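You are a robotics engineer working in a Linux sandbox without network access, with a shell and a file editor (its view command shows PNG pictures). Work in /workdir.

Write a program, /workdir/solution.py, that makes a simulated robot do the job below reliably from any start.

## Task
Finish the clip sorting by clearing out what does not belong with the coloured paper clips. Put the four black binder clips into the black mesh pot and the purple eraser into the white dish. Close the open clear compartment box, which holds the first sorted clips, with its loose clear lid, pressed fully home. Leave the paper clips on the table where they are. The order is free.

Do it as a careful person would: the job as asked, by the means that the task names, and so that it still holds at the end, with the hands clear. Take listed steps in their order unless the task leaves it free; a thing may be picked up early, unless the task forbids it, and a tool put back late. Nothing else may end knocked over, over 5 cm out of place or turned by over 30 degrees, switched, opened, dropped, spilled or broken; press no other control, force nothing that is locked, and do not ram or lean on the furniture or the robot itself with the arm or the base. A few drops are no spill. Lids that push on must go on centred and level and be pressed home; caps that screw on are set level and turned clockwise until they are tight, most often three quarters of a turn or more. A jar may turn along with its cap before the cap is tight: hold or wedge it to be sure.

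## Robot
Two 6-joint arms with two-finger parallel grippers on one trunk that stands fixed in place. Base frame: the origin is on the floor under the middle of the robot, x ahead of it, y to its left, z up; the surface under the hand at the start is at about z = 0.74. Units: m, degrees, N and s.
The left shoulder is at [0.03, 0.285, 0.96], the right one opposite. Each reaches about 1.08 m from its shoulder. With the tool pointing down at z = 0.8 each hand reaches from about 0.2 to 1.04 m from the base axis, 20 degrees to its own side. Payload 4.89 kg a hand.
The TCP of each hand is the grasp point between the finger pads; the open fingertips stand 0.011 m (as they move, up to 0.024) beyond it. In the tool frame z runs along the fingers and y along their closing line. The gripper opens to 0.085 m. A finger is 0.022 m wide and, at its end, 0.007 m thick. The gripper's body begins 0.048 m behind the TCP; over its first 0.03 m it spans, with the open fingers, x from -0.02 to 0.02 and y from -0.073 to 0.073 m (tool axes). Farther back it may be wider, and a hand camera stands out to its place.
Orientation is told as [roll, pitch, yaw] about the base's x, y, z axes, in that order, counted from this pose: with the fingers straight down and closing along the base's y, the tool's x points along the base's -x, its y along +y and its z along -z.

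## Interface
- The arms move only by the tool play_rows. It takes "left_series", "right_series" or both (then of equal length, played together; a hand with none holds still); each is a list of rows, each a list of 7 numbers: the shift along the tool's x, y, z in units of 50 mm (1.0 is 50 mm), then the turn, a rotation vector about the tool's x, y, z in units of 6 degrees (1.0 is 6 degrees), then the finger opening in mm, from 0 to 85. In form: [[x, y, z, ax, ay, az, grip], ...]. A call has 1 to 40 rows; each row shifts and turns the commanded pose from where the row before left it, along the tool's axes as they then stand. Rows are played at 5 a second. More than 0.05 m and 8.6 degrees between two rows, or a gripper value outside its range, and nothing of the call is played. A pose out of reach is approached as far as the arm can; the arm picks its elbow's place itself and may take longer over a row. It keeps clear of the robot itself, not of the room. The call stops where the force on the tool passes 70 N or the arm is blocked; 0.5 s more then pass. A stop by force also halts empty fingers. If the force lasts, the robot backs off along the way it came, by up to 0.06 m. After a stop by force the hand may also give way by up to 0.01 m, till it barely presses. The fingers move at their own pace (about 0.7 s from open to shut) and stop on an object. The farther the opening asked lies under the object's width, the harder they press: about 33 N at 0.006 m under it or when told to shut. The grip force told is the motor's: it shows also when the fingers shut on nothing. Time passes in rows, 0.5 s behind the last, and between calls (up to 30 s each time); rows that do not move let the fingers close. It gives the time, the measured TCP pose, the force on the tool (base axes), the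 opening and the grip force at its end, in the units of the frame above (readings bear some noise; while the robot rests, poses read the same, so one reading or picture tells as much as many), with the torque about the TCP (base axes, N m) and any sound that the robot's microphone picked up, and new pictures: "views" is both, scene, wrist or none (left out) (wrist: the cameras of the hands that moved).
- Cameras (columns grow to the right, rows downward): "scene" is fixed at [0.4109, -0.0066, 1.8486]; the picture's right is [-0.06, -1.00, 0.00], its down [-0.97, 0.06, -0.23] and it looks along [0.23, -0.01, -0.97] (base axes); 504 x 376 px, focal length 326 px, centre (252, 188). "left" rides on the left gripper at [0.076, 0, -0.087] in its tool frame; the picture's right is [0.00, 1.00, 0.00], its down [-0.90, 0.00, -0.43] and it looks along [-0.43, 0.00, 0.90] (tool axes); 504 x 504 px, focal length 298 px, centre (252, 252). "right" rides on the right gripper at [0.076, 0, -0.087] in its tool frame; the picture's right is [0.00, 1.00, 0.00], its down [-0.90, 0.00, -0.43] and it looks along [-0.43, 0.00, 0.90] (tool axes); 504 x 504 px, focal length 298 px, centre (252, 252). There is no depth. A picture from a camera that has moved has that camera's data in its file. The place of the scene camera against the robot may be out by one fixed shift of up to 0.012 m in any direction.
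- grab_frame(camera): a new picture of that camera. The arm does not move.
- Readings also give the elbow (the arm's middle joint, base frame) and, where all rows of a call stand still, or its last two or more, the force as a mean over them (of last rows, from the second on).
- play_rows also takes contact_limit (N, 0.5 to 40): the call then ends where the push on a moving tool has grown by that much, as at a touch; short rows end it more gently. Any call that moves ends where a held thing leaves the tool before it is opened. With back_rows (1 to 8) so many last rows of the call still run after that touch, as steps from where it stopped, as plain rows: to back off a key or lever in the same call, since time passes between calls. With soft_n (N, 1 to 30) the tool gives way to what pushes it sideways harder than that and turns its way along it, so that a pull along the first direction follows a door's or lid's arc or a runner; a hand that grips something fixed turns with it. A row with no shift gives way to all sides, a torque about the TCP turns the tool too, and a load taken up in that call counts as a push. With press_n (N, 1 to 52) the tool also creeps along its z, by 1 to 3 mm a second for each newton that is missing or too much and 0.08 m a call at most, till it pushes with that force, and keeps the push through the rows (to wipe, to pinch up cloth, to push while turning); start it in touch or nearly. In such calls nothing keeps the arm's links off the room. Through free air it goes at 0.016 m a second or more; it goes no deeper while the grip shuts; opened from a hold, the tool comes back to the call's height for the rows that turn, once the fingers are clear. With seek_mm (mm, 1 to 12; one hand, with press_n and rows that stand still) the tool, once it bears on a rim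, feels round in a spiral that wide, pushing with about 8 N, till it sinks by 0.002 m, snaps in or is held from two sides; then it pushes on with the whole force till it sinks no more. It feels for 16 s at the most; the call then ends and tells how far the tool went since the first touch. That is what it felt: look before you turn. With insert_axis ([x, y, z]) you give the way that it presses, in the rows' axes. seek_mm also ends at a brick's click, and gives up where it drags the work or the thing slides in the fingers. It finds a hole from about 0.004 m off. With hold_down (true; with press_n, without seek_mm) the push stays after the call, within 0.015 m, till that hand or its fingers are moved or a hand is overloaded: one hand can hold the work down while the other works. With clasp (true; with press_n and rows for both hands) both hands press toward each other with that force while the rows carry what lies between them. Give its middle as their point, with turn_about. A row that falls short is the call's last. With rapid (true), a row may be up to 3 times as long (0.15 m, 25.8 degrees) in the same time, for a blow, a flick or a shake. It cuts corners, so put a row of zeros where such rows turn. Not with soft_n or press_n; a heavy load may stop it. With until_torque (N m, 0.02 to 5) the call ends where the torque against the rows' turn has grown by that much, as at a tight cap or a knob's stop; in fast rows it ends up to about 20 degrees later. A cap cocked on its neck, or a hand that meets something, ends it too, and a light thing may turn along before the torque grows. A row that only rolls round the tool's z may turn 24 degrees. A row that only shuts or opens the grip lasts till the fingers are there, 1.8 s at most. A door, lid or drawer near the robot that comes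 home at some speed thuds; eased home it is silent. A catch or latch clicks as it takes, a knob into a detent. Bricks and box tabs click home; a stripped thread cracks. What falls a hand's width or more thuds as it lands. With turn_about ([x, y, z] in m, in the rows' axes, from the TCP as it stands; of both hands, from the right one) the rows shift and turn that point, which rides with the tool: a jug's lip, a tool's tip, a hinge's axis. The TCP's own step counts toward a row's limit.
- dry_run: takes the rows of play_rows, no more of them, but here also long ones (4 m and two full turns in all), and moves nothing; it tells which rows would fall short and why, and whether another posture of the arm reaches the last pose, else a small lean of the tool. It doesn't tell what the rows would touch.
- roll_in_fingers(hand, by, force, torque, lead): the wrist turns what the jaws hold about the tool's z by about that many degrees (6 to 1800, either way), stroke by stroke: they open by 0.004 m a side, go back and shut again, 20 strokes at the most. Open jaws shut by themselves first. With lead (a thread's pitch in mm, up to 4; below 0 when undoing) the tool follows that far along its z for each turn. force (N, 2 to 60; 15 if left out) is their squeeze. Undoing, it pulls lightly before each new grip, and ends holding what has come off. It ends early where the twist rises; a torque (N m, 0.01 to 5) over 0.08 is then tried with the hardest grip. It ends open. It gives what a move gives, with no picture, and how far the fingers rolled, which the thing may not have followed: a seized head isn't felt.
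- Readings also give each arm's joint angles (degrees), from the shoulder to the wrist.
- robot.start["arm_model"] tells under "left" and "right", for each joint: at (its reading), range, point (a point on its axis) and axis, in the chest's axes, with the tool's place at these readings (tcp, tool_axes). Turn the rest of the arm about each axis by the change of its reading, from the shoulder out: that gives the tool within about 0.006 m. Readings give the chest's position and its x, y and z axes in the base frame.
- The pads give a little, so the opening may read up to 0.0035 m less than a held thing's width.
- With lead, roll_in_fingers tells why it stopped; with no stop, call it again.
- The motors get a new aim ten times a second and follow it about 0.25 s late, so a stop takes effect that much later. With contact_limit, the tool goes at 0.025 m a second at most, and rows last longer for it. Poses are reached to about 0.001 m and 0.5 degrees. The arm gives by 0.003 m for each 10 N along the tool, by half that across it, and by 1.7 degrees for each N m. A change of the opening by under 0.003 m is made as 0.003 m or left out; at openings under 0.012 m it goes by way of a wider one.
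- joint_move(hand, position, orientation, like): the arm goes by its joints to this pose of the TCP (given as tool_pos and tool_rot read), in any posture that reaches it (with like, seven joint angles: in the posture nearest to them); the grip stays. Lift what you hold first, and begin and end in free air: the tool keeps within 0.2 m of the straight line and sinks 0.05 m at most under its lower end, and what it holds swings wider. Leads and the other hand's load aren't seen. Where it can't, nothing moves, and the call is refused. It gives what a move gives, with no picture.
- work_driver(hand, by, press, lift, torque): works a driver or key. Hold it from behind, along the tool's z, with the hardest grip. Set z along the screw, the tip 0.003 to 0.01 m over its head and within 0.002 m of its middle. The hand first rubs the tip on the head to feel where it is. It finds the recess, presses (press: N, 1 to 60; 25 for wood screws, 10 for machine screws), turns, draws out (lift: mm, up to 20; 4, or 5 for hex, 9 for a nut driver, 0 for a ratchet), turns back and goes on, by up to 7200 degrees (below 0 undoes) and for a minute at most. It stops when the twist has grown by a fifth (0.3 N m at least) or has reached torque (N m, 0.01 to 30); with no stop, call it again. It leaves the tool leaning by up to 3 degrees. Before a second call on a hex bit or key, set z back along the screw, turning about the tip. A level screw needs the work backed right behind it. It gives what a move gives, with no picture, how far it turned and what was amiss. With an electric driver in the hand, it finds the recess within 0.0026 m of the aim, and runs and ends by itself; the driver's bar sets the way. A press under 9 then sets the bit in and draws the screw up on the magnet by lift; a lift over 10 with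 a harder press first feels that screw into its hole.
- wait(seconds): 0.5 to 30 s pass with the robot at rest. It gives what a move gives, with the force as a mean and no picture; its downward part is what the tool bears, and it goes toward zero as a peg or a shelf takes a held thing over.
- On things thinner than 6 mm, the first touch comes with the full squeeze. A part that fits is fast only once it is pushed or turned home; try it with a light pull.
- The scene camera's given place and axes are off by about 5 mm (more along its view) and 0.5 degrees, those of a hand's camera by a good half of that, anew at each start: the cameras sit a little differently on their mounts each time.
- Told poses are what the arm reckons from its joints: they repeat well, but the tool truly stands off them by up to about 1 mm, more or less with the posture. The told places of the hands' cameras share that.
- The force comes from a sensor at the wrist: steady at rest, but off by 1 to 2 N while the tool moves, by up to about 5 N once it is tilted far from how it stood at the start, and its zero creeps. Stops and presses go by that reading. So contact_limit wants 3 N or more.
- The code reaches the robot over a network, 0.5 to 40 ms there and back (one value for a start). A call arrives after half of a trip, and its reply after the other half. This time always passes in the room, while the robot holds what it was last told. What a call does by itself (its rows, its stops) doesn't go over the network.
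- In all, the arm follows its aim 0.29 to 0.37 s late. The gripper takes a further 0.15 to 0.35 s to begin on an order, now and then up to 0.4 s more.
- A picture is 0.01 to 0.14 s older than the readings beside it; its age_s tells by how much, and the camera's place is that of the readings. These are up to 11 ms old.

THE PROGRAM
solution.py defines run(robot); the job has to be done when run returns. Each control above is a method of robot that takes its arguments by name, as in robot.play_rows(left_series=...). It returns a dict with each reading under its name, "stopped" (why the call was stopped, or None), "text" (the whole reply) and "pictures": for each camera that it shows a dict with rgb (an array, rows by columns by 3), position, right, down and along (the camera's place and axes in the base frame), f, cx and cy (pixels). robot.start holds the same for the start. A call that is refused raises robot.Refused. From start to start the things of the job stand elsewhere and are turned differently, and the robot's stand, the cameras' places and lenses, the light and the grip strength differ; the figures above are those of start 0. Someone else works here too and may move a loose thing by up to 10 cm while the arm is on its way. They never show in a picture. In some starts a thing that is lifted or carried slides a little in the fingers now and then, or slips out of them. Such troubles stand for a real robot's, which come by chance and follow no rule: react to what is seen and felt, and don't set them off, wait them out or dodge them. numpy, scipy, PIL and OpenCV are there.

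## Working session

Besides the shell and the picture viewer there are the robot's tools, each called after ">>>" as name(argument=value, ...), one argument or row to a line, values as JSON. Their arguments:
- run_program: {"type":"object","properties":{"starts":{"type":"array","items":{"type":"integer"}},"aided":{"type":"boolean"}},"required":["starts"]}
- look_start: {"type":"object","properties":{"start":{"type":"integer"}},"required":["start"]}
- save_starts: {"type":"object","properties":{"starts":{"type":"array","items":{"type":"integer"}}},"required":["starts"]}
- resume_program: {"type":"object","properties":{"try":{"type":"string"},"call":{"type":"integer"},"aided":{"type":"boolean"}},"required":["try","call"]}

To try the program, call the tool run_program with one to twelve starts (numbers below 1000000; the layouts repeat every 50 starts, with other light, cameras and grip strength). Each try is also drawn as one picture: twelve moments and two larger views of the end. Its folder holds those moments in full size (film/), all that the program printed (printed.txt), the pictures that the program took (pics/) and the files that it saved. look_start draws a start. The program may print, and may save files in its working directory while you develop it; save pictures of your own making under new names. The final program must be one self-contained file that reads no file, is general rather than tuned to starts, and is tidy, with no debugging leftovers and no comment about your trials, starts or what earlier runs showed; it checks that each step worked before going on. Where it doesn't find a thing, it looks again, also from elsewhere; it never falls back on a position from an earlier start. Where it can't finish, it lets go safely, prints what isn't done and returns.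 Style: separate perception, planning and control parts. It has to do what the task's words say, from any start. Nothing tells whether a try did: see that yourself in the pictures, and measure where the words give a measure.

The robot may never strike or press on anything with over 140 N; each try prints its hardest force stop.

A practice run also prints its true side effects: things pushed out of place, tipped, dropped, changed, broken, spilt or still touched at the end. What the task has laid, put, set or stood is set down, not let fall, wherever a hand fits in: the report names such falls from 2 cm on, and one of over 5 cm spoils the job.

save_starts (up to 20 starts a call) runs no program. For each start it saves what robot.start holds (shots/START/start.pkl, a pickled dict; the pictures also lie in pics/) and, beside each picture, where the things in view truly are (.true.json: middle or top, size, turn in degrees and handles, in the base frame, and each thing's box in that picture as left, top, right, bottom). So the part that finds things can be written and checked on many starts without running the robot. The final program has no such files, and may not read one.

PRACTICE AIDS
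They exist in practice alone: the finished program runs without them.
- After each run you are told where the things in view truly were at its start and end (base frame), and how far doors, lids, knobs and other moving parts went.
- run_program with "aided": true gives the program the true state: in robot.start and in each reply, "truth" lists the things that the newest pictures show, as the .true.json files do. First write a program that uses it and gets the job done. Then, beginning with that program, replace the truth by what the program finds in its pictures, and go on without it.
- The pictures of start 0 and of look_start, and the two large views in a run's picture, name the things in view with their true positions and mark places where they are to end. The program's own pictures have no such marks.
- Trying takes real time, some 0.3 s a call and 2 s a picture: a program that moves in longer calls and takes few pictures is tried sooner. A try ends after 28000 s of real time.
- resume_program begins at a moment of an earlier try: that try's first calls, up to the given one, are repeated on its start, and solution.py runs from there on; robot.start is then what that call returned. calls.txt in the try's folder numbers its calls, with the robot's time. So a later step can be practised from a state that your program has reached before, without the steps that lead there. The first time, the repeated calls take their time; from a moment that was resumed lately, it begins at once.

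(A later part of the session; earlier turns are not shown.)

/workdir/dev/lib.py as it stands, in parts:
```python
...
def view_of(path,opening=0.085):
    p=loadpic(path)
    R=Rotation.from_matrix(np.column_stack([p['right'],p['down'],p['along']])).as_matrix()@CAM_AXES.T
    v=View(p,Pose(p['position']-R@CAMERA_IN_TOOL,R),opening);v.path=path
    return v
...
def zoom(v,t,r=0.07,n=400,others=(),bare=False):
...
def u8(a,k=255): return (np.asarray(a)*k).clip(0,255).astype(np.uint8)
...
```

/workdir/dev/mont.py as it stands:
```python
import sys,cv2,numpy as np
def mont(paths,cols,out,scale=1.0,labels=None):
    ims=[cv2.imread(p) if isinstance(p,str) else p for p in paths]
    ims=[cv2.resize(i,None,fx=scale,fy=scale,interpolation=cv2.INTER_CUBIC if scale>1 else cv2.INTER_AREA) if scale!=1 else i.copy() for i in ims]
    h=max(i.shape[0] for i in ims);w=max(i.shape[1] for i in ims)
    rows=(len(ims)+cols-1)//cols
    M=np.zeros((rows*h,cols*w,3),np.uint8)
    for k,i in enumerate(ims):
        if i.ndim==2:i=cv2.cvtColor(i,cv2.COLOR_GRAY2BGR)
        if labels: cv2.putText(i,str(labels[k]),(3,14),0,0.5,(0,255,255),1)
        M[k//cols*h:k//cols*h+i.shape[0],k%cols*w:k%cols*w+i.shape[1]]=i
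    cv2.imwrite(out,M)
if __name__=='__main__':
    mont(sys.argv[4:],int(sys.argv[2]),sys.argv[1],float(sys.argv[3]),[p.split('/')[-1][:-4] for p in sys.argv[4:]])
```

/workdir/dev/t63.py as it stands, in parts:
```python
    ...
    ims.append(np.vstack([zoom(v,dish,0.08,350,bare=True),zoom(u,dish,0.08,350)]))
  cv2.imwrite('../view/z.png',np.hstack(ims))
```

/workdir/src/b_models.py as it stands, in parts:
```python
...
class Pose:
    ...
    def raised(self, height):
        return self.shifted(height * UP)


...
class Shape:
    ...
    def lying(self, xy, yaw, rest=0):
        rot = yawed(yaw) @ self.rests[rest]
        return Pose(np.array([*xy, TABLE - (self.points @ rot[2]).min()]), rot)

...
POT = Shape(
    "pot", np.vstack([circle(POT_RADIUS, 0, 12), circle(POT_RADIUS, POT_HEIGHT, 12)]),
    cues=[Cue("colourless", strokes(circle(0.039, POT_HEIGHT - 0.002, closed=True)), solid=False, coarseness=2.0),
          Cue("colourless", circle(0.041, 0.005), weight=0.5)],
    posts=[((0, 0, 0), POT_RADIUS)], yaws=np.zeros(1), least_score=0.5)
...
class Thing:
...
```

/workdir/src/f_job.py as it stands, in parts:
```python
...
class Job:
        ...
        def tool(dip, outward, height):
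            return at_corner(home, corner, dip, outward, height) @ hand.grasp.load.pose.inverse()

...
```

>>> run_program(
  starts=[508,509,510,511,513,514,515,516,517,519],
)

```text
start 508: the program ran to its end; ended at 538 s after 220 calls; force stops 0; side effects: none; picture: runs/069_start508/film.png
truly, at the start (base frame, m): compartment box middle [0.49, 0.103, 0.75], turned -90.0 degrees; binder clip middle [0.85, -0.122, 0.748], turned 92.0 degrees; pen pot middle [0.55, -0.31, 0.789], turned 148.0 degrees; binder clip middle [0.751, -0.039, 0.748], turned 28.0 degrees; binder clip middle [0.792, 0.221, 0.748], turned 93.0 degrees; binder clip middle [0.644, -0.011, 0.748], turned 175.0 degrees; eraser middle [0.899, 0.25, 0.746], turned -102.0 degrees; weighing dish middle [1.05, -0.299, 0.752], turned -52.0 degrees; paper clip middle [0.503, 0.13, 0.743], turned -90.0 degrees; paper clip middle [0.477, 0.131, 0.743], turned -90.0 degrees; paper clip middle [0.503, 0.069, 0.743], turned -90.0 degrees; paper clip middle [0.477, 0.069, 0.743], turned -90.0 degrees; box lid middle [0.54, -0.06, 0.743], turned -90.0 degrees; power key middle [0.718, -0.245, 0.757], slid to -0.0 (shut 0.0, open 0.002); tare key middle [0.718, -0.325, 0.757], slid to -0.0 (shut 0.0, open 0.002); counting scale middle [0.76, -0.285, 0.751], turned -90.0 degrees
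truly, at the end (base frame, m): compartment box middle [0.495, 0.098, 0.75], turned -90.0 degrees; binder clip middle [0.548, -0.305, 0.765], turned 60.0 degrees; pen pot middle [0.553, -0.312, 0.789], turned 153.0 degrees; binder clip middle [0.547, -0.319, 0.756], turned 39.0 degrees; binder clip middle [0.539, -0.311, 0.77], turned 154.0 degrees; eraser middle [1.052, -0.3, 0.762], turned 154.0 degrees; weighing dish middle [1.053, -0.3, 0.752], turned -53.0 degrees
truly, parts that move: power key slides from 0 (shut) to 2 (open) mm: -0 at the start, -0 to -0 on the way, -0 at the end; tare key slides from 0 (shut) to 2 (open) mm: -0 at the start, -0 to -0 on the way, -0 at the end; blue-edged board turns from 4 (shut) to -50 (open) degrees: 0 at the start, 0 to 0 on the way, 0 at the end; wide cable flap turns from 0 (shut) to 100 (open) degrees: -0 at the start, -0 to -0 on the way, -0 at the end
Looking again, since the fingers missed the eraser.
The job is done.

start 509: the program ran to its end; ended at 595 s after 244 calls; force stops 0; side effects: none; picture: runs/069_start509/film.png
truly, at the start (base frame, m): compartment box middle [0.54, 0.153, 0.75], turned -90.0 degrees; binder clip middle [0.957, -0.03, 0.748], turned -69.0 degrees; pen pot middle [0.557, -0.179, 0.789], turned -143.0 degrees; binder clip middle [0.801, 0.028, 0.748], turned -66.0 degrees; binder clip middle [0.901, 0.238, 0.748], turned 167.0 degrees; binder clip middle [0.752, 0.099, 0.748], turned 44.0 degrees; eraser middle [0.81, 0.313, 0.746], turned 175.0 degrees; weighing dish middle [1.068, -0.168, 0.752], turned -74.0 degrees; paper clip middle [0.553, 0.18, 0.743], turned -90.0 degrees; paper clip middle [0.527, 0.18, 0.743], turned -90.0 degrees;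 box lid middle [0.59, -0.01, 0.743], turned -90.0 degrees; paper clip middle [0.553, 0.119, 0.743], turned -90.0 degrees; paper clip middle [0.527, 0.119, 0.743], turned -90.0 degrees; power key middle [0.768, -0.195, 0.757], slid to -0.0 (shut 0.0, open 0.002); tare key middle [0.768, -0.275, 0.757], slid to -0.0 (shut 0.0, open 0.002)
truly, at the end (base frame, m): compartment box middle [0.545, 0.148, 0.75], turned -90.0 degrees; binder clip middle [0.563, -0.172, 0.775], turned -75.0 degrees; pen pot middle [0.558, -0.183, 0.789], turned -137.0 degrees; binder clip middle [0.555, -0.176, 0.752], turned -64.0 degrees; binder clip middle [0.555, -0.192, 0.76], turned -26.0 degrees; binder clip middle [0.573, -0.175, 0.76], turned -141.0 degrees; eraser middle [1.071, -0.168, 0.761], turned -165.0 degrees; weighing dish middle [1.07, -0.168, 0.752], turned -74.0 degrees
truly, parts that move: power key slides from 0 (shut) to 2 (open) mm: -0 at the start, -0 to -0 on the way, -0 at the end; tare key slides from 0 (shut) to 2 (open) mm: -0 at the start, -0 to -0 on the way, -0 at the end; blue-edged board turns from 4 (shut) to -50 (open) degrees: 0 at the start, 0 to 0 on the way, 0 at the end; wide cable flap turns from 0 (shut) to 100 (open) degrees: -0 at the start, -0 to -0 on the way, -0 at the end
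Looking again, since the eraser slipped from the fingers.
The job is done.

start 510: the program ran to its end; ended at 441 s after 183 calls; force stops 0; side effects: none; picture: runs/069_start510/film.png
truly, at the start (base frame, m): compartment box middle [0.49, 0.103, 0.75], turned -90.0 degrees; binder clip middle [0.882, -0.069, 0.748], turned 145.0 degrees; pen pot middle [0.541, -0.285, 0.789], turned -130.0 degrees; binder clip middle [0.785, -0.027, 0.748], turned -31.0 degrees; binder clip middle [0.865, 0.248, 0.748], turned -2.0 degrees; binder clip middle [0.699, 0.041, 0.748], turned 34.0 degrees; eraser middle [0.784, 0.269, 0.746], turned 72.0 degrees; weighing dish middle [1.078, -0.227, 0.752], turned 0.0 degrees; paper clip middle [0.503, 0.13, 0.743], turned -90.0 degrees; paper clip middle [0.477, 0.131, 0.743], turned -90.0 degrees; paper clip middle [0.503, 0.069, 0.743], turned -90.0 degrees; paper clip middle [0.477, 0.069, 0.743], turned -90.0 degrees; box lid middle [0.54, -0.06, 0.743], turned -90.0 degrees; power key middle [0.718, -0.245, 0.757], slid to -0.0 (shut 0.0, open 0.002); tare key middle [0.718, -0.325, 0.757], slid to -0.0 (shut 0.0, open 0.002); counting scale middle [0.76, -0.285, 0.751], turned -90.0 degrees
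truly, at the end (base frame, m): compartment box middle [0.495, 0.098, 0.75], turned -90.0 degrees; binder clip middle [0.542, -0.282, 0.764], turned 141.0 degrees; pen pot middle [0.542, -0.288, 0.789], turned -133.0 degrees; binder clip middle [0.543, -0.285, 0.752], turned -52.0 degrees; binder clip middle [0.544, -0.28, 0.775], turned -43.0 degrees; binder clip middle [0.549, -0.283, 0.757], turned 37.0 degrees; eraser middle [1.079, -0.228, 0.761], turned 8.0 degrees; weighing dish middle [1.078, -0.227, 0.752], turned 0.0 degrees
truly, parts that move: power key slides from 0 (shut) to 2 (open) mm: -0 at the start, -0 to -0 on the way, -0 at the end; tare key slides from 0 (shut) to 2 (open) mm: -0 at the start, -0 to -0 on the way, -0 at the end; blue-edged board turns from 4 (shut) to -50 (open) degrees: 0 at the start, 0 to 0 on the way, 0 at the end; wide cable flap turns from 0 (shut) to 100 (open) degrees: -0 at the start, -0 to -0 on the way, -0 at the end
The job is done.

start 511: the program ran to its end; ended at 544 s after 228 calls; force stops 0; side effects: none; picture: runs/069_start511/film.png
truly, at the start (base frame, m): compartment box middle [0.49, 0.103, 0.75], turned -90.0 degrees; binder clip middle [0.89, -0.09, 0.748], turned -90.0 degrees; pen pot middle [0.575, -0.258, 0.789], turned -128.0 degrees; binder clip middle [0.767, -0.063, 0.748], turned -35.0 degrees; binder clip middle [0.86, 0.197, 0.748], turned -78.0 degrees; binder clip middle [0.571, 0.033, 0.748], turned -19.0 degrees; eraser middle [0.791, 0.156, 0.746], turned -104.0 degrees; weighing dish middle [1.043, -0.238, 0.752], turned -142.0 degrees; power key middle [0.718, -0.245, 0.757], slid to -0.0 (shut 0.0, open 0.002); tare key middle [0.718, -0.325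, 0.757], slid to -0.0 (shut 0.0, open 0.002); counting scale middle [0.76, -0.285, 0.751], turned -90.0 degrees; paper clip middle [0.503, 0.13, 0.743], turned -90.0 degrees; paper clip middle [0.477, 0.131, 0.743], turned -90.0 degrees; box lid middle [0.54, -0.06, 0.743], turned -90.0 degrees; paper clip middle [0.503, 0.069, 0.743], turned -90.0 degrees; paper clip middle [0.477, 0.069, 0.743], turned -90.0 degrees
truly, at the end (base frame, m): compartment box middle [0.49, 0.101, 0.75], turned -90.0 degrees; binder clip middle [0.579, -0.238, 0.767], turned -159.0 degrees; pen pot middle [0.573, -0.258, 0.789], turned -128.0 degrees; binder clip middle [0.572, -0.256, 0.752], turned -47.0 degrees; binder clip middle [0.573, -0.256, 0.774], turned -98.0 degrees; binder clip middle [0.587, -0.254, 0.758], turned -8.0 degrees; eraser middle [1.043, -0.239, 0.761], turned 172.0 degrees; weighing dish middle [1.043, -0.238, 0.752], turned -142.0 degrees
truly, parts that move: power key slides from 0 (shut) to 2 (open) mm: -0 at the start, -0 to -0 on the way, -0 at the end; tare key slides from 0 (shut) to 2 (open) mm: -0 at the start, -0 to -0 on the way, -0 at the end; blue-edged board turns from 4 (shut) to -50 (open) degrees: 0 at the start, 0 to 0 on the way, 0 at the end
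Looking again, since the binder clip slipped from the fingers.
The job is done.

start 513: the program ran to its end; ended at 459 s after 193 calls; force stops 0; side effects: none; picture: runs/069_start513/film.png
truly, at the start (base frame, m): compartment box middle [0.49, 0.103, 0.75], turned -90.0 degrees; binder clip middle [0.873, -0.104, 0.748], turned -165.0 degrees; pen pot middle [0.738, -0.145, 0.789], turned -27.0 degrees; binder clip middle [0.774, 0.002, 0.748], turned 109.0 degrees; binder clip middle [0.839, 0.198, 0.748], turned -132.0 degrees; binder clip middle [0.606, 0.045, 0.748], turned -32.0 degrees; eraser middle [0.834, 0.098, 0.746], turned 6.0 degrees; weighing dish middle [1.023, -0.069, 0.752], turned 2.0 degrees; paper clip middle [0.503, 0.13, 0.743], turned -90.0 degrees; paper clip middle [0.477, 0.131, 0.743], turned -90.0 degrees; paper clip middle [0.503, 0.069, 0.743], turned -90.0 degrees; paper clip middle [0.477, 0.069, 0.743], turned -90.0 degrees; box lid middle [0.54, -0.06, 0.743], turned -90.0 degrees; power key middle [0.718, -0.245, 0.757], slid to -0.0 (shut 0.0, open 0.002); tare key middle [0.718, -0.325, 0.757], slid to -0.0 (shut 0.0, open 0.002); counting scale middle [0.76, -0.285, 0.751], turned -90.0 degrees
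truly, at the end (base frame, m): compartment box middle [0.495, 0.098, 0.75], turned -91.0 degrees; binder clip middle [0.74, -0.144, 0.759], turned -24.0 degrees; pen pot middle [0.737, -0.145, 0.789], turned -23.0 degrees; binder clip middle [0.755, -0.158, 0.769], turned 28.0 degrees; binder clip middle [0.726, -0.143, 0.79], turned 168.0 degrees; binder clip middle [0.731, -0.148, 0.774], turned -60.0 degrees; eraser middle [1.023, -0.069, 0.762], turned 23.0 degrees; weighing dish middle [1.023, -0.069, 0.752], turned 2.0 degrees
truly, parts that move: power key slides from 0 (shut) to 2 (open) mm: -0 at the start, -0 to -0 on the way, -0 at the end; tare key slides from 0 (shut) to 2 (open) mm: -0 at the start, -0 to -0 on the way, -0 at the end; blue-edged board turns from 4 (shut) to -50 (open) degrees: 0 at the start, 0 to 0 on the way, 0 at the end
The job is done.

start 514: the program ran to its end; ended at 874 s after 350 calls; force stops 0; side effects: none; picture: runs/069_start514/film.png
truly, at the start (base frame, m): compartment box middle [0.44, 0.153, 0.75], turned -90.0 degrees; binder clip middle [0.825, -0.087, 0.748], turned 0.0 degrees; pen pot middle [0.547, -0.17, 0.789], turned 167.0 degrees; binder clip middle [0.699, 0.022, 0.748], turned -81.0 degrees; binder clip middle [0.762, 0.248, 0.748], turned -84.0 degrees; binder clip middle [0.571, 0.076, 0.748], turned -178.0 degrees; eraser middle [0.772, 0.334, 0.746], turned -2.0 degrees; weighing dish middle [0.944, -0.117, 0.752], turned -151.0 degrees; power key middle [0.668, -0.195, 0.757], slid to -0.0 (shut 0.0, open 0.002); tare key middle [0.668, -0.275, 0.757], slid to -0.0 (shut 0.0, open 0.002); counting scale middle [0.71, -0.235, 0.751], turned -90.0 degrees;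 box lid middle [0.49, -0.01, 0.743], turned -90.0 degrees; outer white lead middle [0.818, 0.455, 0.743]; inner white lead middle [0.808, 0.477, 0.743]; paper clip middle [0.846, 0.145, 0.741], turned -116.0 degrees; paper clip middle [0.812, 0.1, 0.741], turned -85.0 degrees
truly, at the end (base frame, m): compartment box middle [0.445, 0.148, 0.75], turned -90.0 degrees; binder clip middle [0.552, -0.176, 0.767], turned 11.0 degrees; pen pot middle [0.549, -0.171, 0.789], turned 167.0 degrees; binder clip middle [0.547, -0.175, 0.752], turned -101.0 degrees; binder clip middle [0.54, -0.162, 0.782], turned -80.0 degrees; binder clip middle [0.559, -0.176, 0.756], turned 154.0 degrees; eraser middle [0.946, -0.117, 0.761], turned -30.0 degrees; weighing dish middle [0.946, -0.117, 0.752], turned -152.0 degrees
truly, parts that move: power key slides from 0 (shut) to 2 (open) mm: -0 at the start, -0 to -0 on the way, -0 at the end; tare key slides from 0 (shut) to 2 (open) mm: -0 at the start, -0 to -0 on the way, -0 at the end; blue-edged board turns from 4 (shut) to -50 (open) degrees: 0 at the start, 0 to 0 on the way, 0 at the end; wide cable flap turns from 0 (shut) to 100 (open) degrees: -0 at the start, -0 to -0 on the way, -0 at the end
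Looking again, since the binder clip slipped from the fingers.
Looking again, since the binder clip slipped from the fingers.
Looking again, since the binder clip slipped from the fingers.
Looking again, since the binder clip slipped from the fingers.
The job is done.

start 515: the program ran to its end; ended at 580 s after 227 calls; force stops 0; side effects: none; picture: runs/069_start515/film.png
truly, at the start (base frame, m): compartment box middle [0.49, 0.103, 0.75], turned -90.0 degrees; binder clip middle [0.891, -0.08, 0.748], turned -29.0 degrees; pen pot middle [0.613, -0.215, 0.789], turned 53.0 degrees; binder clip middle [0.769, -0.059, 0.748], turned -148.0 degrees; binder clip middle [0.808, 0.24, 0.748], turned 124.0 degrees; binder clip middle [0.717, 0.022, 0.748], turned -59.0 degrees; eraser middle [0.789, -0.125, 0.746], turned -16.0 degrees; weighing dish middle [0.927, -0.302, 0.752], turned -148.0 degrees; tare key middle [0.718, -0.325, 0.757], slid to -0.0 (shut 0.0, open 0.002); power key middle [0.718, -0.245, 0.757], slid to -0.0 (shut 0.0, open 0.002); counting scale middle [0.76, -0.285, 0.751], turned -90.0 degrees; paper clip middle [0.503, 0.13, 0.743], turned -90.0 degrees; paper clip middle [0.477, 0.131, 0.743], turned -90.0 degrees; paper clip middle [0.503, 0.069, 0.743], turned -90.0 degrees; pick-up magnet middle [0.75, -0.51, 0.77], turned -90.0 degrees; paper clip middle [0.477, 0.069, 0.743], turned -90.0 degrees
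truly, at the end (base frame, m): compartment box middle [0.495, 0.098, 0.75], turned -90.0 degrees; binder clip middle [0.617, -0.204, 0.759], turned -8.0 degrees; pen pot middle [0.613, -0.212, 0.789], turned 55.0 degrees; binder clip middle [0.623, -0.206, 0.752], turned -139.0 degrees; binder clip middle [0.617, -0.218, 0.764], turned 58.0 degrees; binder clip middle [0.602, -0.236, 0.769], turned -27.0 degrees; eraser middle [0.928, -0.302, 0.761], turned -45.0 degrees; weighing dish middle [0.927, -0.302, 0.752], turned -148.0 degrees
truly, parts that move: tare key slides from 0 (shut) to 2 (open) mm: -0 at the start, -0 to -0 on the way, -0 at the end; power key slides from 0 (shut) to 2 (open) mm: -0 at the start, -0 to -0 on the way, -0 at the end; blue-edged board turns from 4 (shut) to -50 (open) degrees: 0 at the start, 0 to 0 on the way, 0 at the end
Looking again, since the eraser cannot be reached.
The job is done.

start 516: the program ran to its end; ended at 418 s after 176 calls; force stops 0; side effects: none; picture: runs/069_start516/film.png
truly, at the start (base frame, m): compartment box middle [0.44, 0.053, 0.75], turned -90.0 degrees; binder clip middle [0.809, -0.149, 0.748], turned 32.0 degrees; pen pot middle [0.498, -0.397, 0.789], turned -62.0 degrees; binder clip middle [0.727, -0.092, 0.748], turned -75.0 degrees; binder clip middle [0.802, 0.168, 0.748], turned -157.0 degrees; binder clip middle [0.584, -0.04, 0.748], turned -86.0 degrees; eraser middle [0.889, 0.178, 0.746], turned 16.0 degrees; weighing dish middle [0.993, -0.264, 0.752], turned 139.0 degrees; power key middle [0.668, -0.295, 0.757], slid to -0.0 (shut 0.0, open 0.002); paper clip middle [0.453, 0.081, 0.743], turned -90.0 degrees; tare key middle [0.668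, -0.375, 0.757], slid to -0.0 (shut 0.0, open 0.002); paper clip middle [0.427, 0.081, 0.743], turned -90.0 degrees; counting scale middle [0.71, -0.335, 0.751], turned -90.0 degrees; paper clip middle [0.453, 0.019, 0.743], turned -90.0 degrees; paper clip middle [0.427, 0.019, 0.743], turned -90.0 degrees; box lid middle [0.49, -0.11, 0.743], turned -90.0 degrees
truly, at the end (base frame, m): compartment box middle [0.446, 0.047, 0.75], turned -90.0 degrees; binder clip middle [0.5, -0.406, 0.768], turned 18.0 degrees; pen pot middle [0.497, -0.4, 0.789], turned -59.0 degrees; binder clip middle [0.505, -0.396, 0.76], turned -101.0 degrees; binder clip middle [0.504, -0.408, 0.774], turned 130.0 degrees; binder clip middle [0.493, -0.396, 0.752], turned -121.0 degrees; eraser middle [0.995, -0.266, 0.763], turned -8.0 degrees; weighing dish middle [0.995, -0.265, 0.752], turned 139.0 degrees
truly, parts that move: power key slides from 0 (shut) to 2 (open) mm: -0 at the start, -0 to -0 on the way, -0 at the end; tare key slides from 0 (shut) to 2 (open) mm: -0 at the start, -0 to -0 on the way, -0 at the end; blue-edged board turns from 4 (shut) to -50 (open) degrees: 0 at the start, 0 to 0 on the way, 0 at the end; wide cable flap turns from 0 (shut) to 100 (open) degrees: -0 at the start, -0 to -0 on the way, -0 at the end
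The job is done.

start 517: the program ran to its end; ended at 432 s after 185 calls; force stops 0; side effects: none; picture: runs/069_start517/film.png
truly, at the start (base frame, m): compartment box middle [0.39, 0.103, 0.75], turned -90.0 degrees; binder clip middle [0.802, -0.102, 0.748], turned -88.0 degrees; pen pot middle [0.53, -0.232, 0.789], turned -103.0 degrees; binder clip middle [0.664, -0.083, 0.748], turned -94.0 degrees; binder clip middle [0.723, 0.154, 0.748], turned 153.0 degrees; binder clip middle [0.476, 0.02, 0.748], turned 20.0 degrees; eraser middle [0.739, 0.272, 0.746], turned -75.0 degrees; weighing dish middle [0.94, -0.145, 0.752], turned 54.0 degrees; power key middle [0.618, -0.245, 0.757], slid to -0.0 (shut 0.0, open 0.002); tare key middle [0.618, -0.325, 0.757], slid to -0.0 (shut 0.0, open 0.002); counting scale middle [0.66, -0.285, 0.751], turned -90.0 degrees; paper clip middle [0.403, 0.131, 0.743], turned -90.0 degrees; paper clip middle [0.377, 0.131, 0.743], turned -90.0 degrees; paper clip middle [0.403, 0.069, 0.743], turned -90.0 degrees; paper clip middle [0.377, 0.069, 0.743], turned -90.0 degrees; pick-up magnet middle [0.65, -0.51, 0.77], turned -90.0 degrees
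truly, at the end (base frame, m): compartment box middle [0.395, 0.098, 0.75], turned -90.0 degrees; binder clip middle [0.537, -0.238, 0.765], turned -85.0 degrees; pen pot middle [0.527, -0.236, 0.789], turned -100.0 degrees; binder clip middle [0.53, -0.231, 0.752], turned -98.0 degrees; binder clip middle [0.532, -0.231, 0.776], turned 138.0 degrees; binder clip middle [0.528, -0.241, 0.753], turned -168.0 degrees; eraser middle [0.941, -0.145, 0.762], turned -139.0 degrees; weighing dish middle [0.941, -0.145, 0.752], turned 54.0 degrees
truly, parts that move: power key slides from 0 (shut) to 2 (open) mm: -0 at the start, -0 to -0 on the way, -0 at the end; tare key slides from 0 (shut) to 2 (open) mm: -0 at the start, -0 to -0 on the way, -0 at the end; blue-edged board turns from 4 (shut) to -50 (open) degrees: 0 at the start, 0 to 0 on the way, 0 at the end; wide cable flap turns from 0 (shut) to 100 (open) degrees: -0 at the start, -0 to -0 on the way, -0 at the end
The job is done.

start 519: the program ran to its end; ended at 433 s after 183 calls; force stops 0; side effects: none; picture: runs/069_start519/film.png
truly, at the start (base frame, m): compartment box middle [0.54, 0.103, 0.75], turned -90.0 degrees; binder clip middle [0.94, -0.09, 0.748], turned -90.0 degrees; pen pot middle [0.524, -0.246, 0.789], turned 6.0 degrees; binder clip middle [0.867, -0.03, 0.748], turned -4.0 degrees; binder clip middle [0.909, 0.236, 0.748], turned -2.0 degrees; binder clip middle [0.719, 0.027, 0.748], turned 70.0 degrees; eraser middle [0.784, -0.037, 0.746], turned 158.0 degrees; weighing dish middle [0.948, -0.264, 0.752], turned -10.0 degrees; tare key middle [0.768, -0.325, 0.757], slid to -0.0 (shut 0.0, open 0.002); power key middle [0.768, -0.245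, 0.757], slid to -0.0 (shut 0.0, open 0.002); paper clip middle [0.553, 0.13, 0.743], turned -90.0 degrees; paper clip middle [0.527, 0.13, 0.743], turned -90.0 degrees; paper clip middle [0.553, 0.069, 0.743], turned -90.0 degrees; paper clip middle [0.527, 0.069, 0.743], turned -90.0 degrees; counting scale middle [0.81, -0.285, 0.751], turned -90.0 degrees; pick-up magnet middle [0.8, -0.51, 0.77], turned -90.0 degrees
truly, at the end (base frame, m): compartment box middle [0.545, 0.098, 0.75], turned -90.0 degrees; binder clip middle [0.533, -0.24, 0.764], turned -107.0 degrees; pen pot middle [0.527, -0.25, 0.789], turned 12.0 degrees; binder clip middle [0.52, -0.244, 0.756], turned -43.0 degrees; binder clip middle [0.532, -0.253, 0.774], turned -15.0 degrees; binder clip middle [0.531, -0.252, 0.752], turned 56.0 degrees; eraser middle [0.948, -0.267, 0.762], turned 119.0 degrees; weighing dish middle [0.949, -0.267, 0.752], turned -10.0 degrees
truly, parts that move: tare key slides from 0 (shut) to 2 (open) mm: -0 at the start, -0 to -0 on the way, -0 at the end; power key slides from 0 (shut) to 2 (open) mm: -0 at the start, -0 to -0 on the way, -0 at the end
The job is done.
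```

```bash
cd /workdir; python3 dev/endcheck.py 069_start508:0.495:0.098 069_start509:0.545:0.148 069_start510:0.495:0.098 069_start511:0.49:0.101 069_start513:0.495:0.098 069_start514:0.445:0.148 069_start515:0.495:0.098 069_start516:0.446:0.047 069_start517:0.395:0.098 069_start519:0.545:0.098; ls runs/069_start508 runs/069_start508/pics | head -150 | tr '\n' ' '; echo; head -20 runs/069_start508/calls.txt; cat dev/lib.py
```

```text
069_start508 lid underside z-table 0.0152 tilt 0.5 off 0.0022 score 0.58
069_start509 lid underside z-table 0.0144 tilt 2.2 off 0.0038 score 0.77
069_start510 lid underside z-table 0.0150 tilt 0.3 off 0.0018 score 0.78
069_start511 lid underside z-table 0.0147 tilt 0.9 off 0.0025 score 0.75
069_start513 lid underside z-table 0.0169 tilt 0.7 off 0.0035 score 0.76
069_start514 lid underside z-table 0.0154 tilt 1.4 off 0.0034 score 0.72
069_start515 lid underside z-table 0.0144 tilt 0.9 off 0.0017 score 0.70
069_start516 lid underside z-table 0.0140 tilt 0.9 off 0.0032 score 0.63
069_start517 lid underside z-table 0.0146 tilt 1.1 off 0.0033 score 0.61
069_start519 lid underside z-table 0.0156 tilt 1.3 off 0.0034 score 0.73
runs/069_start508: calls.txt film film.png pics printed.txt solution.py  runs/069_start508/pics: 000_left.json 000_left.png 000_right.json 000_right.png 000_scene.json 000_scene.png 006_left.json 006_left.png 008_left.json 008_left.png 011_left.json 011_left.png 013_left.json 013_left.png 015_left.json 015_left.png 018_left.json 018_left.png 021_left.json 021_left.png 023_left.json 023_left.png 029_right.json 029_right.png 032_right.json 032_right.png 034_right.json 034_right.png 036_right.json 036_right.png 039_right.json 039_right.png 041_right.json 041_right.png 044_right.json 044_right.png 046_right.json 046_right.png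 051_left.json 051_left.png 058_left.json 058_left.png 061_left.json 061_left.png 076_right.json 076_right.png 082_right.json 082_right.png 085_right.json 085_right.png 088_right.json 088_right.png 093_right.json 093_right.png 097_right.json 097_right.png 103_right.json 103_right.png 105_right.json 105_right.png 109_right.json 109_right.png 113_right.json 113_right.png 116_right.json 116_right.png 122_right.json 122_right.png 125_right.json 125_right.png 129_right.json 129_right.png 133_right.json 133_right.png 137_left.json 137_left.png 143_left.json 143_left.png 146_left.json 146_left.png 150_left.json 150_left.png 154_left.json 154_left.png 158_left.json 158_left.png 166_left.json 166_left.png 168_left.json 168_left.png 170_left.json 170_left.png 172_left.json 172_left.png 174_left.json 174_left.png 176_left.json 176_left.png 179_left.json 179_left.png 181_left.json 181_left.png 184_right.json 184_right.png 186_right.json 186_right.png 188_right.json 188_right.png 190_right.json 190_right.png 192_right.json 192_right.png 195_right.json 195_right.png 197_right.json 197_right.png 199_right.json 199_right.png 202_right.json 202_right.png 207_right.json 207_right.png 210_right.json 210_right.png 217_right.json 217_right.png 220_left.json 220_left.png 222_left.json 222_left.png 224_left.json 224_left.png 226_left.json 226_left.png 228_left.json 228_left.png 231_left.json 231_left.png 233_left.json 233_left.png 235_left.json 
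1 1.5 s play_rows
2 4.1 s play_rows
3 5.5 s play_rows
4 8.0 s play_rows
5 8.0 s grab_frame
6 9.8 s play_rows
7 9.8 s grab_frame
8 12.3 s play_rows
9 12.3 s grab_frame
10 14.2 s play_rows
11 14.2 s grab_frame
12 15.5 s play_rows
13 15.5 s grab_frame
14 20.0 s play_rows
15 20.0 s grab_frame
16 27.4 s play_rows
17 27.4 s grab_frame
18 31.3 s play_rows
19 31.3 s grab_frame
20 37.6 s play_rows
import sys,glob,time; sys.path.insert(0,'/workdir/dev')
from common import *
from mont import mont
exec(''.join(open(f).read() for f in sorted(glob.glob('/workdir/src/*.py')) if f.split('/')[-1][0] in 'abcd'))
CAMERA_IN_TOOL=np.array([0.076,0,-0.087])
CAM_AXES=Rotation.from_matrix(np.column_stack([[0,1,0],[-0.902,0,-0.432],[-0.432,0,0.902]])).as_matrix()
def view_of(path,opening=0.085):
    p=loadpic(path)
    R=Rotation.from_matrix(np.column_stack([p['right'],p['down'],p['along']])).as_matrix()@CAM_AXES.T
    v=View(p,Pose(p['position']-R@CAMERA_IN_TOOL,R),opening);v.path=path
    return v
def thing_of(t):
    c=np.array(t['centre']);y=np.radians(t.get('yaw',0));n=t['name']
    if n=='binder clip':
        y+=np.pi/2;return Thing(CLIP,CLIP.lying(c[:2]-0.016*np.array([np.cos(y),np.sin(y)]),y))
    sh={'eraser':ERASER,'pen pot':POT,'weighing dish':DISH,'compartment box':BOX,'box lid':LID}.get(n)
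    if sh is BOX: c=c+0.003*np.array([np.cos(y),np.sin(y),0])
    return Thing(sh,sh.lying(c[:2],y)) if sh else None
def true_things(s):
    T=[x for x in map(thing_of,truth(s%50)) if x]
    if not any(t.shape is LID for t in T): T.append(Thing(LID,LID.lying(np.array([0.54,-0.06])+offset(s%50)[:2],np.pi/2)))
    T.append(Thing(SCALE,SCALE.lying(np.array([0.76,-0.285])+offset(s%50)[:2],0)))
    return T
def draw(v,things,k=2):
    im=cv2.resize(v.rgb[...,::-1],None,fx=k,fy=k,interpolation=cv2.INTER_CUBIC)
    for t in things:
        for c in t.shape.cues:
            uv=((v.camera.project(t.pose.apply(c.points))+0.5)*k-0.5)*8
            if c.solid: cv2.polylines(im,[cv2.convexHull(np.int32(uv))],True,(0,255,0),1,cv2.LINE_AA,3)
            else: cv2.polylines(im,list(np.int32(uv).reshape(-1,2,2)),False,(255,0,0),1,cv2.LINE_AA,3)
    return im
def zoom(v,t,r=0.07,n=400,others=(),bare=False):
    c=t.points.mean(0);uv=v.camera.project(c);h=v.camera.scale(c)*r;k=n/(2*h)
    im=cv2.warpAffine(v.rgb,np.array([[1/k,0,uv[0]-h],[0,1/k,uv[1]-h]]),(n,n),flags=cv2.INTER_CUBIC|cv2.WARP_INVERSE_MAP)[...,::-1].copy()
    for q in (() if bare else (t,*others)):
        for c in q.shape.cues:
            p=(v.camera.project(q.pose.apply(c.points))-uv+h)*k*8
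            if c.solid: cv2.polylines(im,[cv2.convexHull(np.int32(p))],True,(0,255,0),1,cv2.LINE_AA,3)
            else: cv2.polylines(im,list(np.int32(p).reshape(-1,2,2)),False,(255,0,0),1,cv2.LINE_AA,3)
    return im
def u8(a,k=255): return (np.asarray(a)*k).clip(0,255).astype(np.uint8)
import pickle,os,re
def survey_views(run,k=0):
    """k-th survey of a trace run"""
    d='/workdir/runs/'+run;L=open(d+'/log.txt').read().split('\n')
    pics=sorted(f for f in glob.glob(d+'/pics/*.png') if not f.split('/')[-1].startswith('000'))
    idx=[i for i,l in enumerate(L) if ' pic ' in l];me=pickle.load(open(d+'/map.pkl','rb'))[2]
    end=[i for i,l in enumerate(L) if l.startswith('STOCK')][k]
    fs=[f for f,i in zip(pics,idx) if i<end][-16:]
    return [view_of(f).corrected(me['right' in f]) for f in fs]
```

View /workdir/runs/069_start508/film.png

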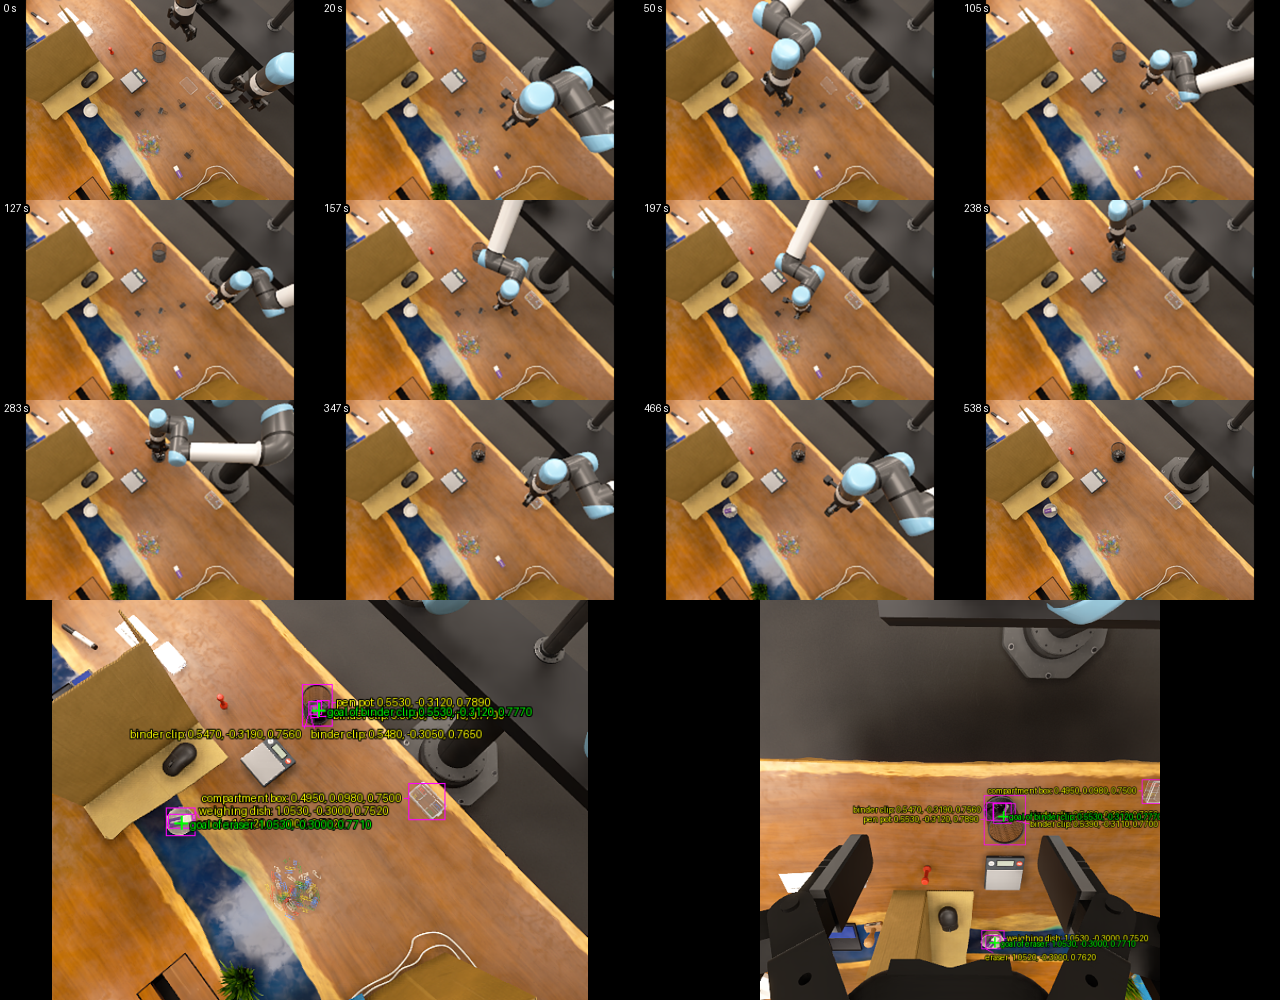

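View /workdir/runs/069_start515/film.png

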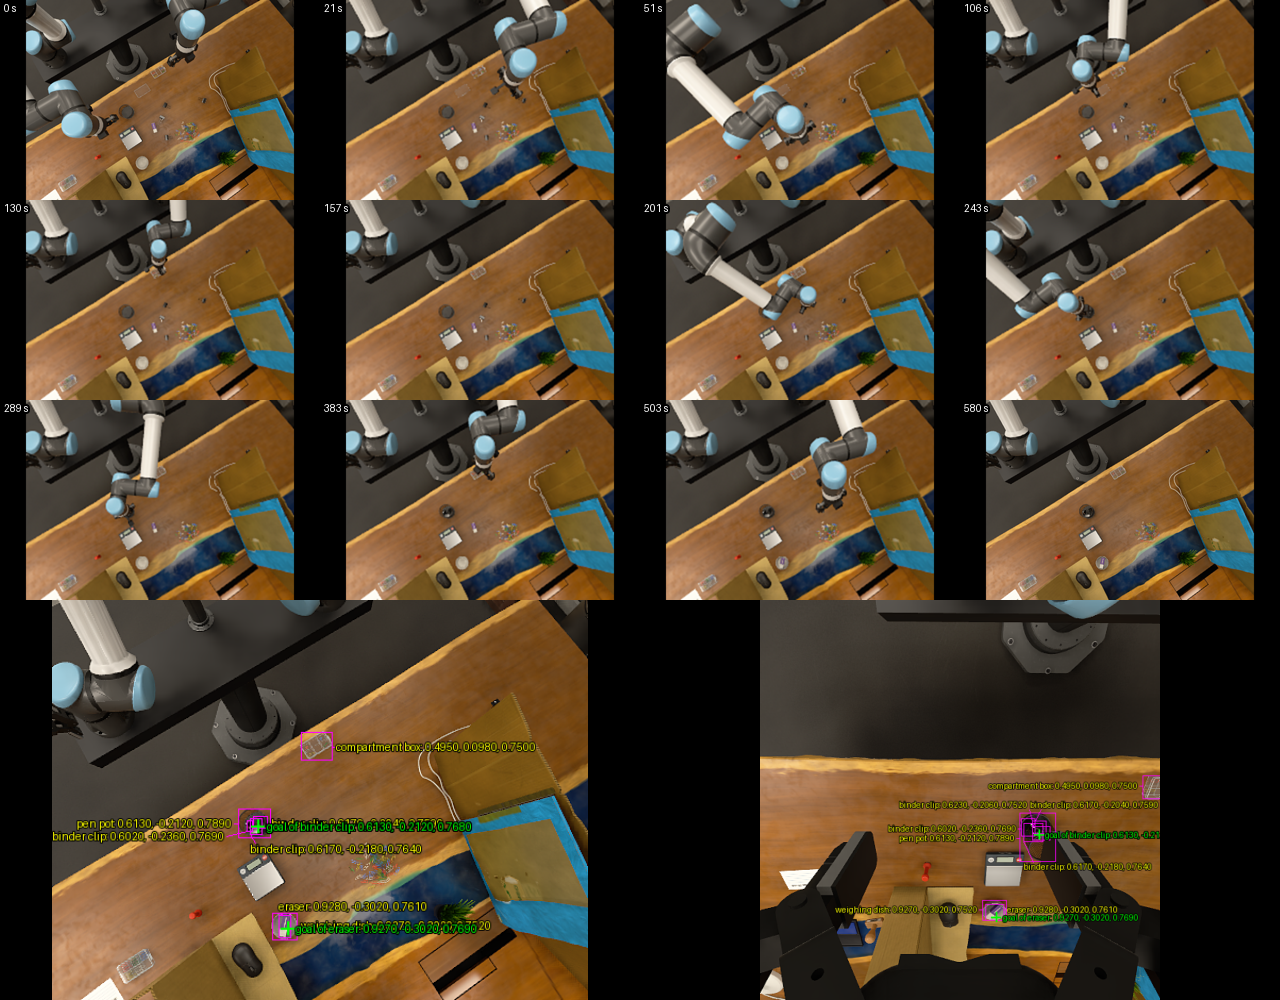

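```bash
cd /workdir/dev; cat > t66.py <<'E'
from lib import *
d='/workdir/runs/069_start508/pics/'
pot=Thing(POT,POT.lying((0.552,-0.311),0).raised(-0.02))
out=[]
for f in sorted(glob.glob(d+'*.png')):
    if 'scene' in f: continue
    v=view_of(f)
    if np.linalg.norm(v.tool.pos[:2]-pot.xy)<0.03:
        print(f[-14:],v.tool.pos.round(3)); q=zoom(v,pot,0.075,300,bare=True); q=u8(255*(q/255.)**0.6,1); cv2.putText(q,f[-14:-4],(4,16),0,.5,(0,255,255),1); out.append(q)
while len(out)%3: out.append(out[0]*0)
cv2.imwrite('../view/z.png',np.hstack([np.vstack(out[i:i+3]) for i in range(0,len(out),3)]))
E
python3 t66.py
```

```text
/032_right.png [ 0.559 -0.319  1.219]
/085_right.png [ 0.554 -0.301  0.882]
/088_right.png [ 0.555 -0.3    0.836]
/093_right.png [ 0.555 -0.3    0.883]
/105_right.png [ 0.552 -0.32   0.884]
/109_right.png [ 0.552 -0.321  0.836]
/113_right.png [ 0.552 -0.321  0.884]
/125_right.png [ 0.557 -0.311  0.882]
/129_right.png [ 0.56  -0.314  0.837]
/133_right.png [ 0.56  -0.314  0.884]
s/146_left.png [ 0.561 -0.305  0.889]
s/150_left.png [ 0.562 -0.307  0.837]
s/154_left.png [ 0.562 -0.307  0.889]
/186_right.png [ 0.56 -0.32  1.22]
/240_right.png [ 0.56  -0.321  1.219]
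```

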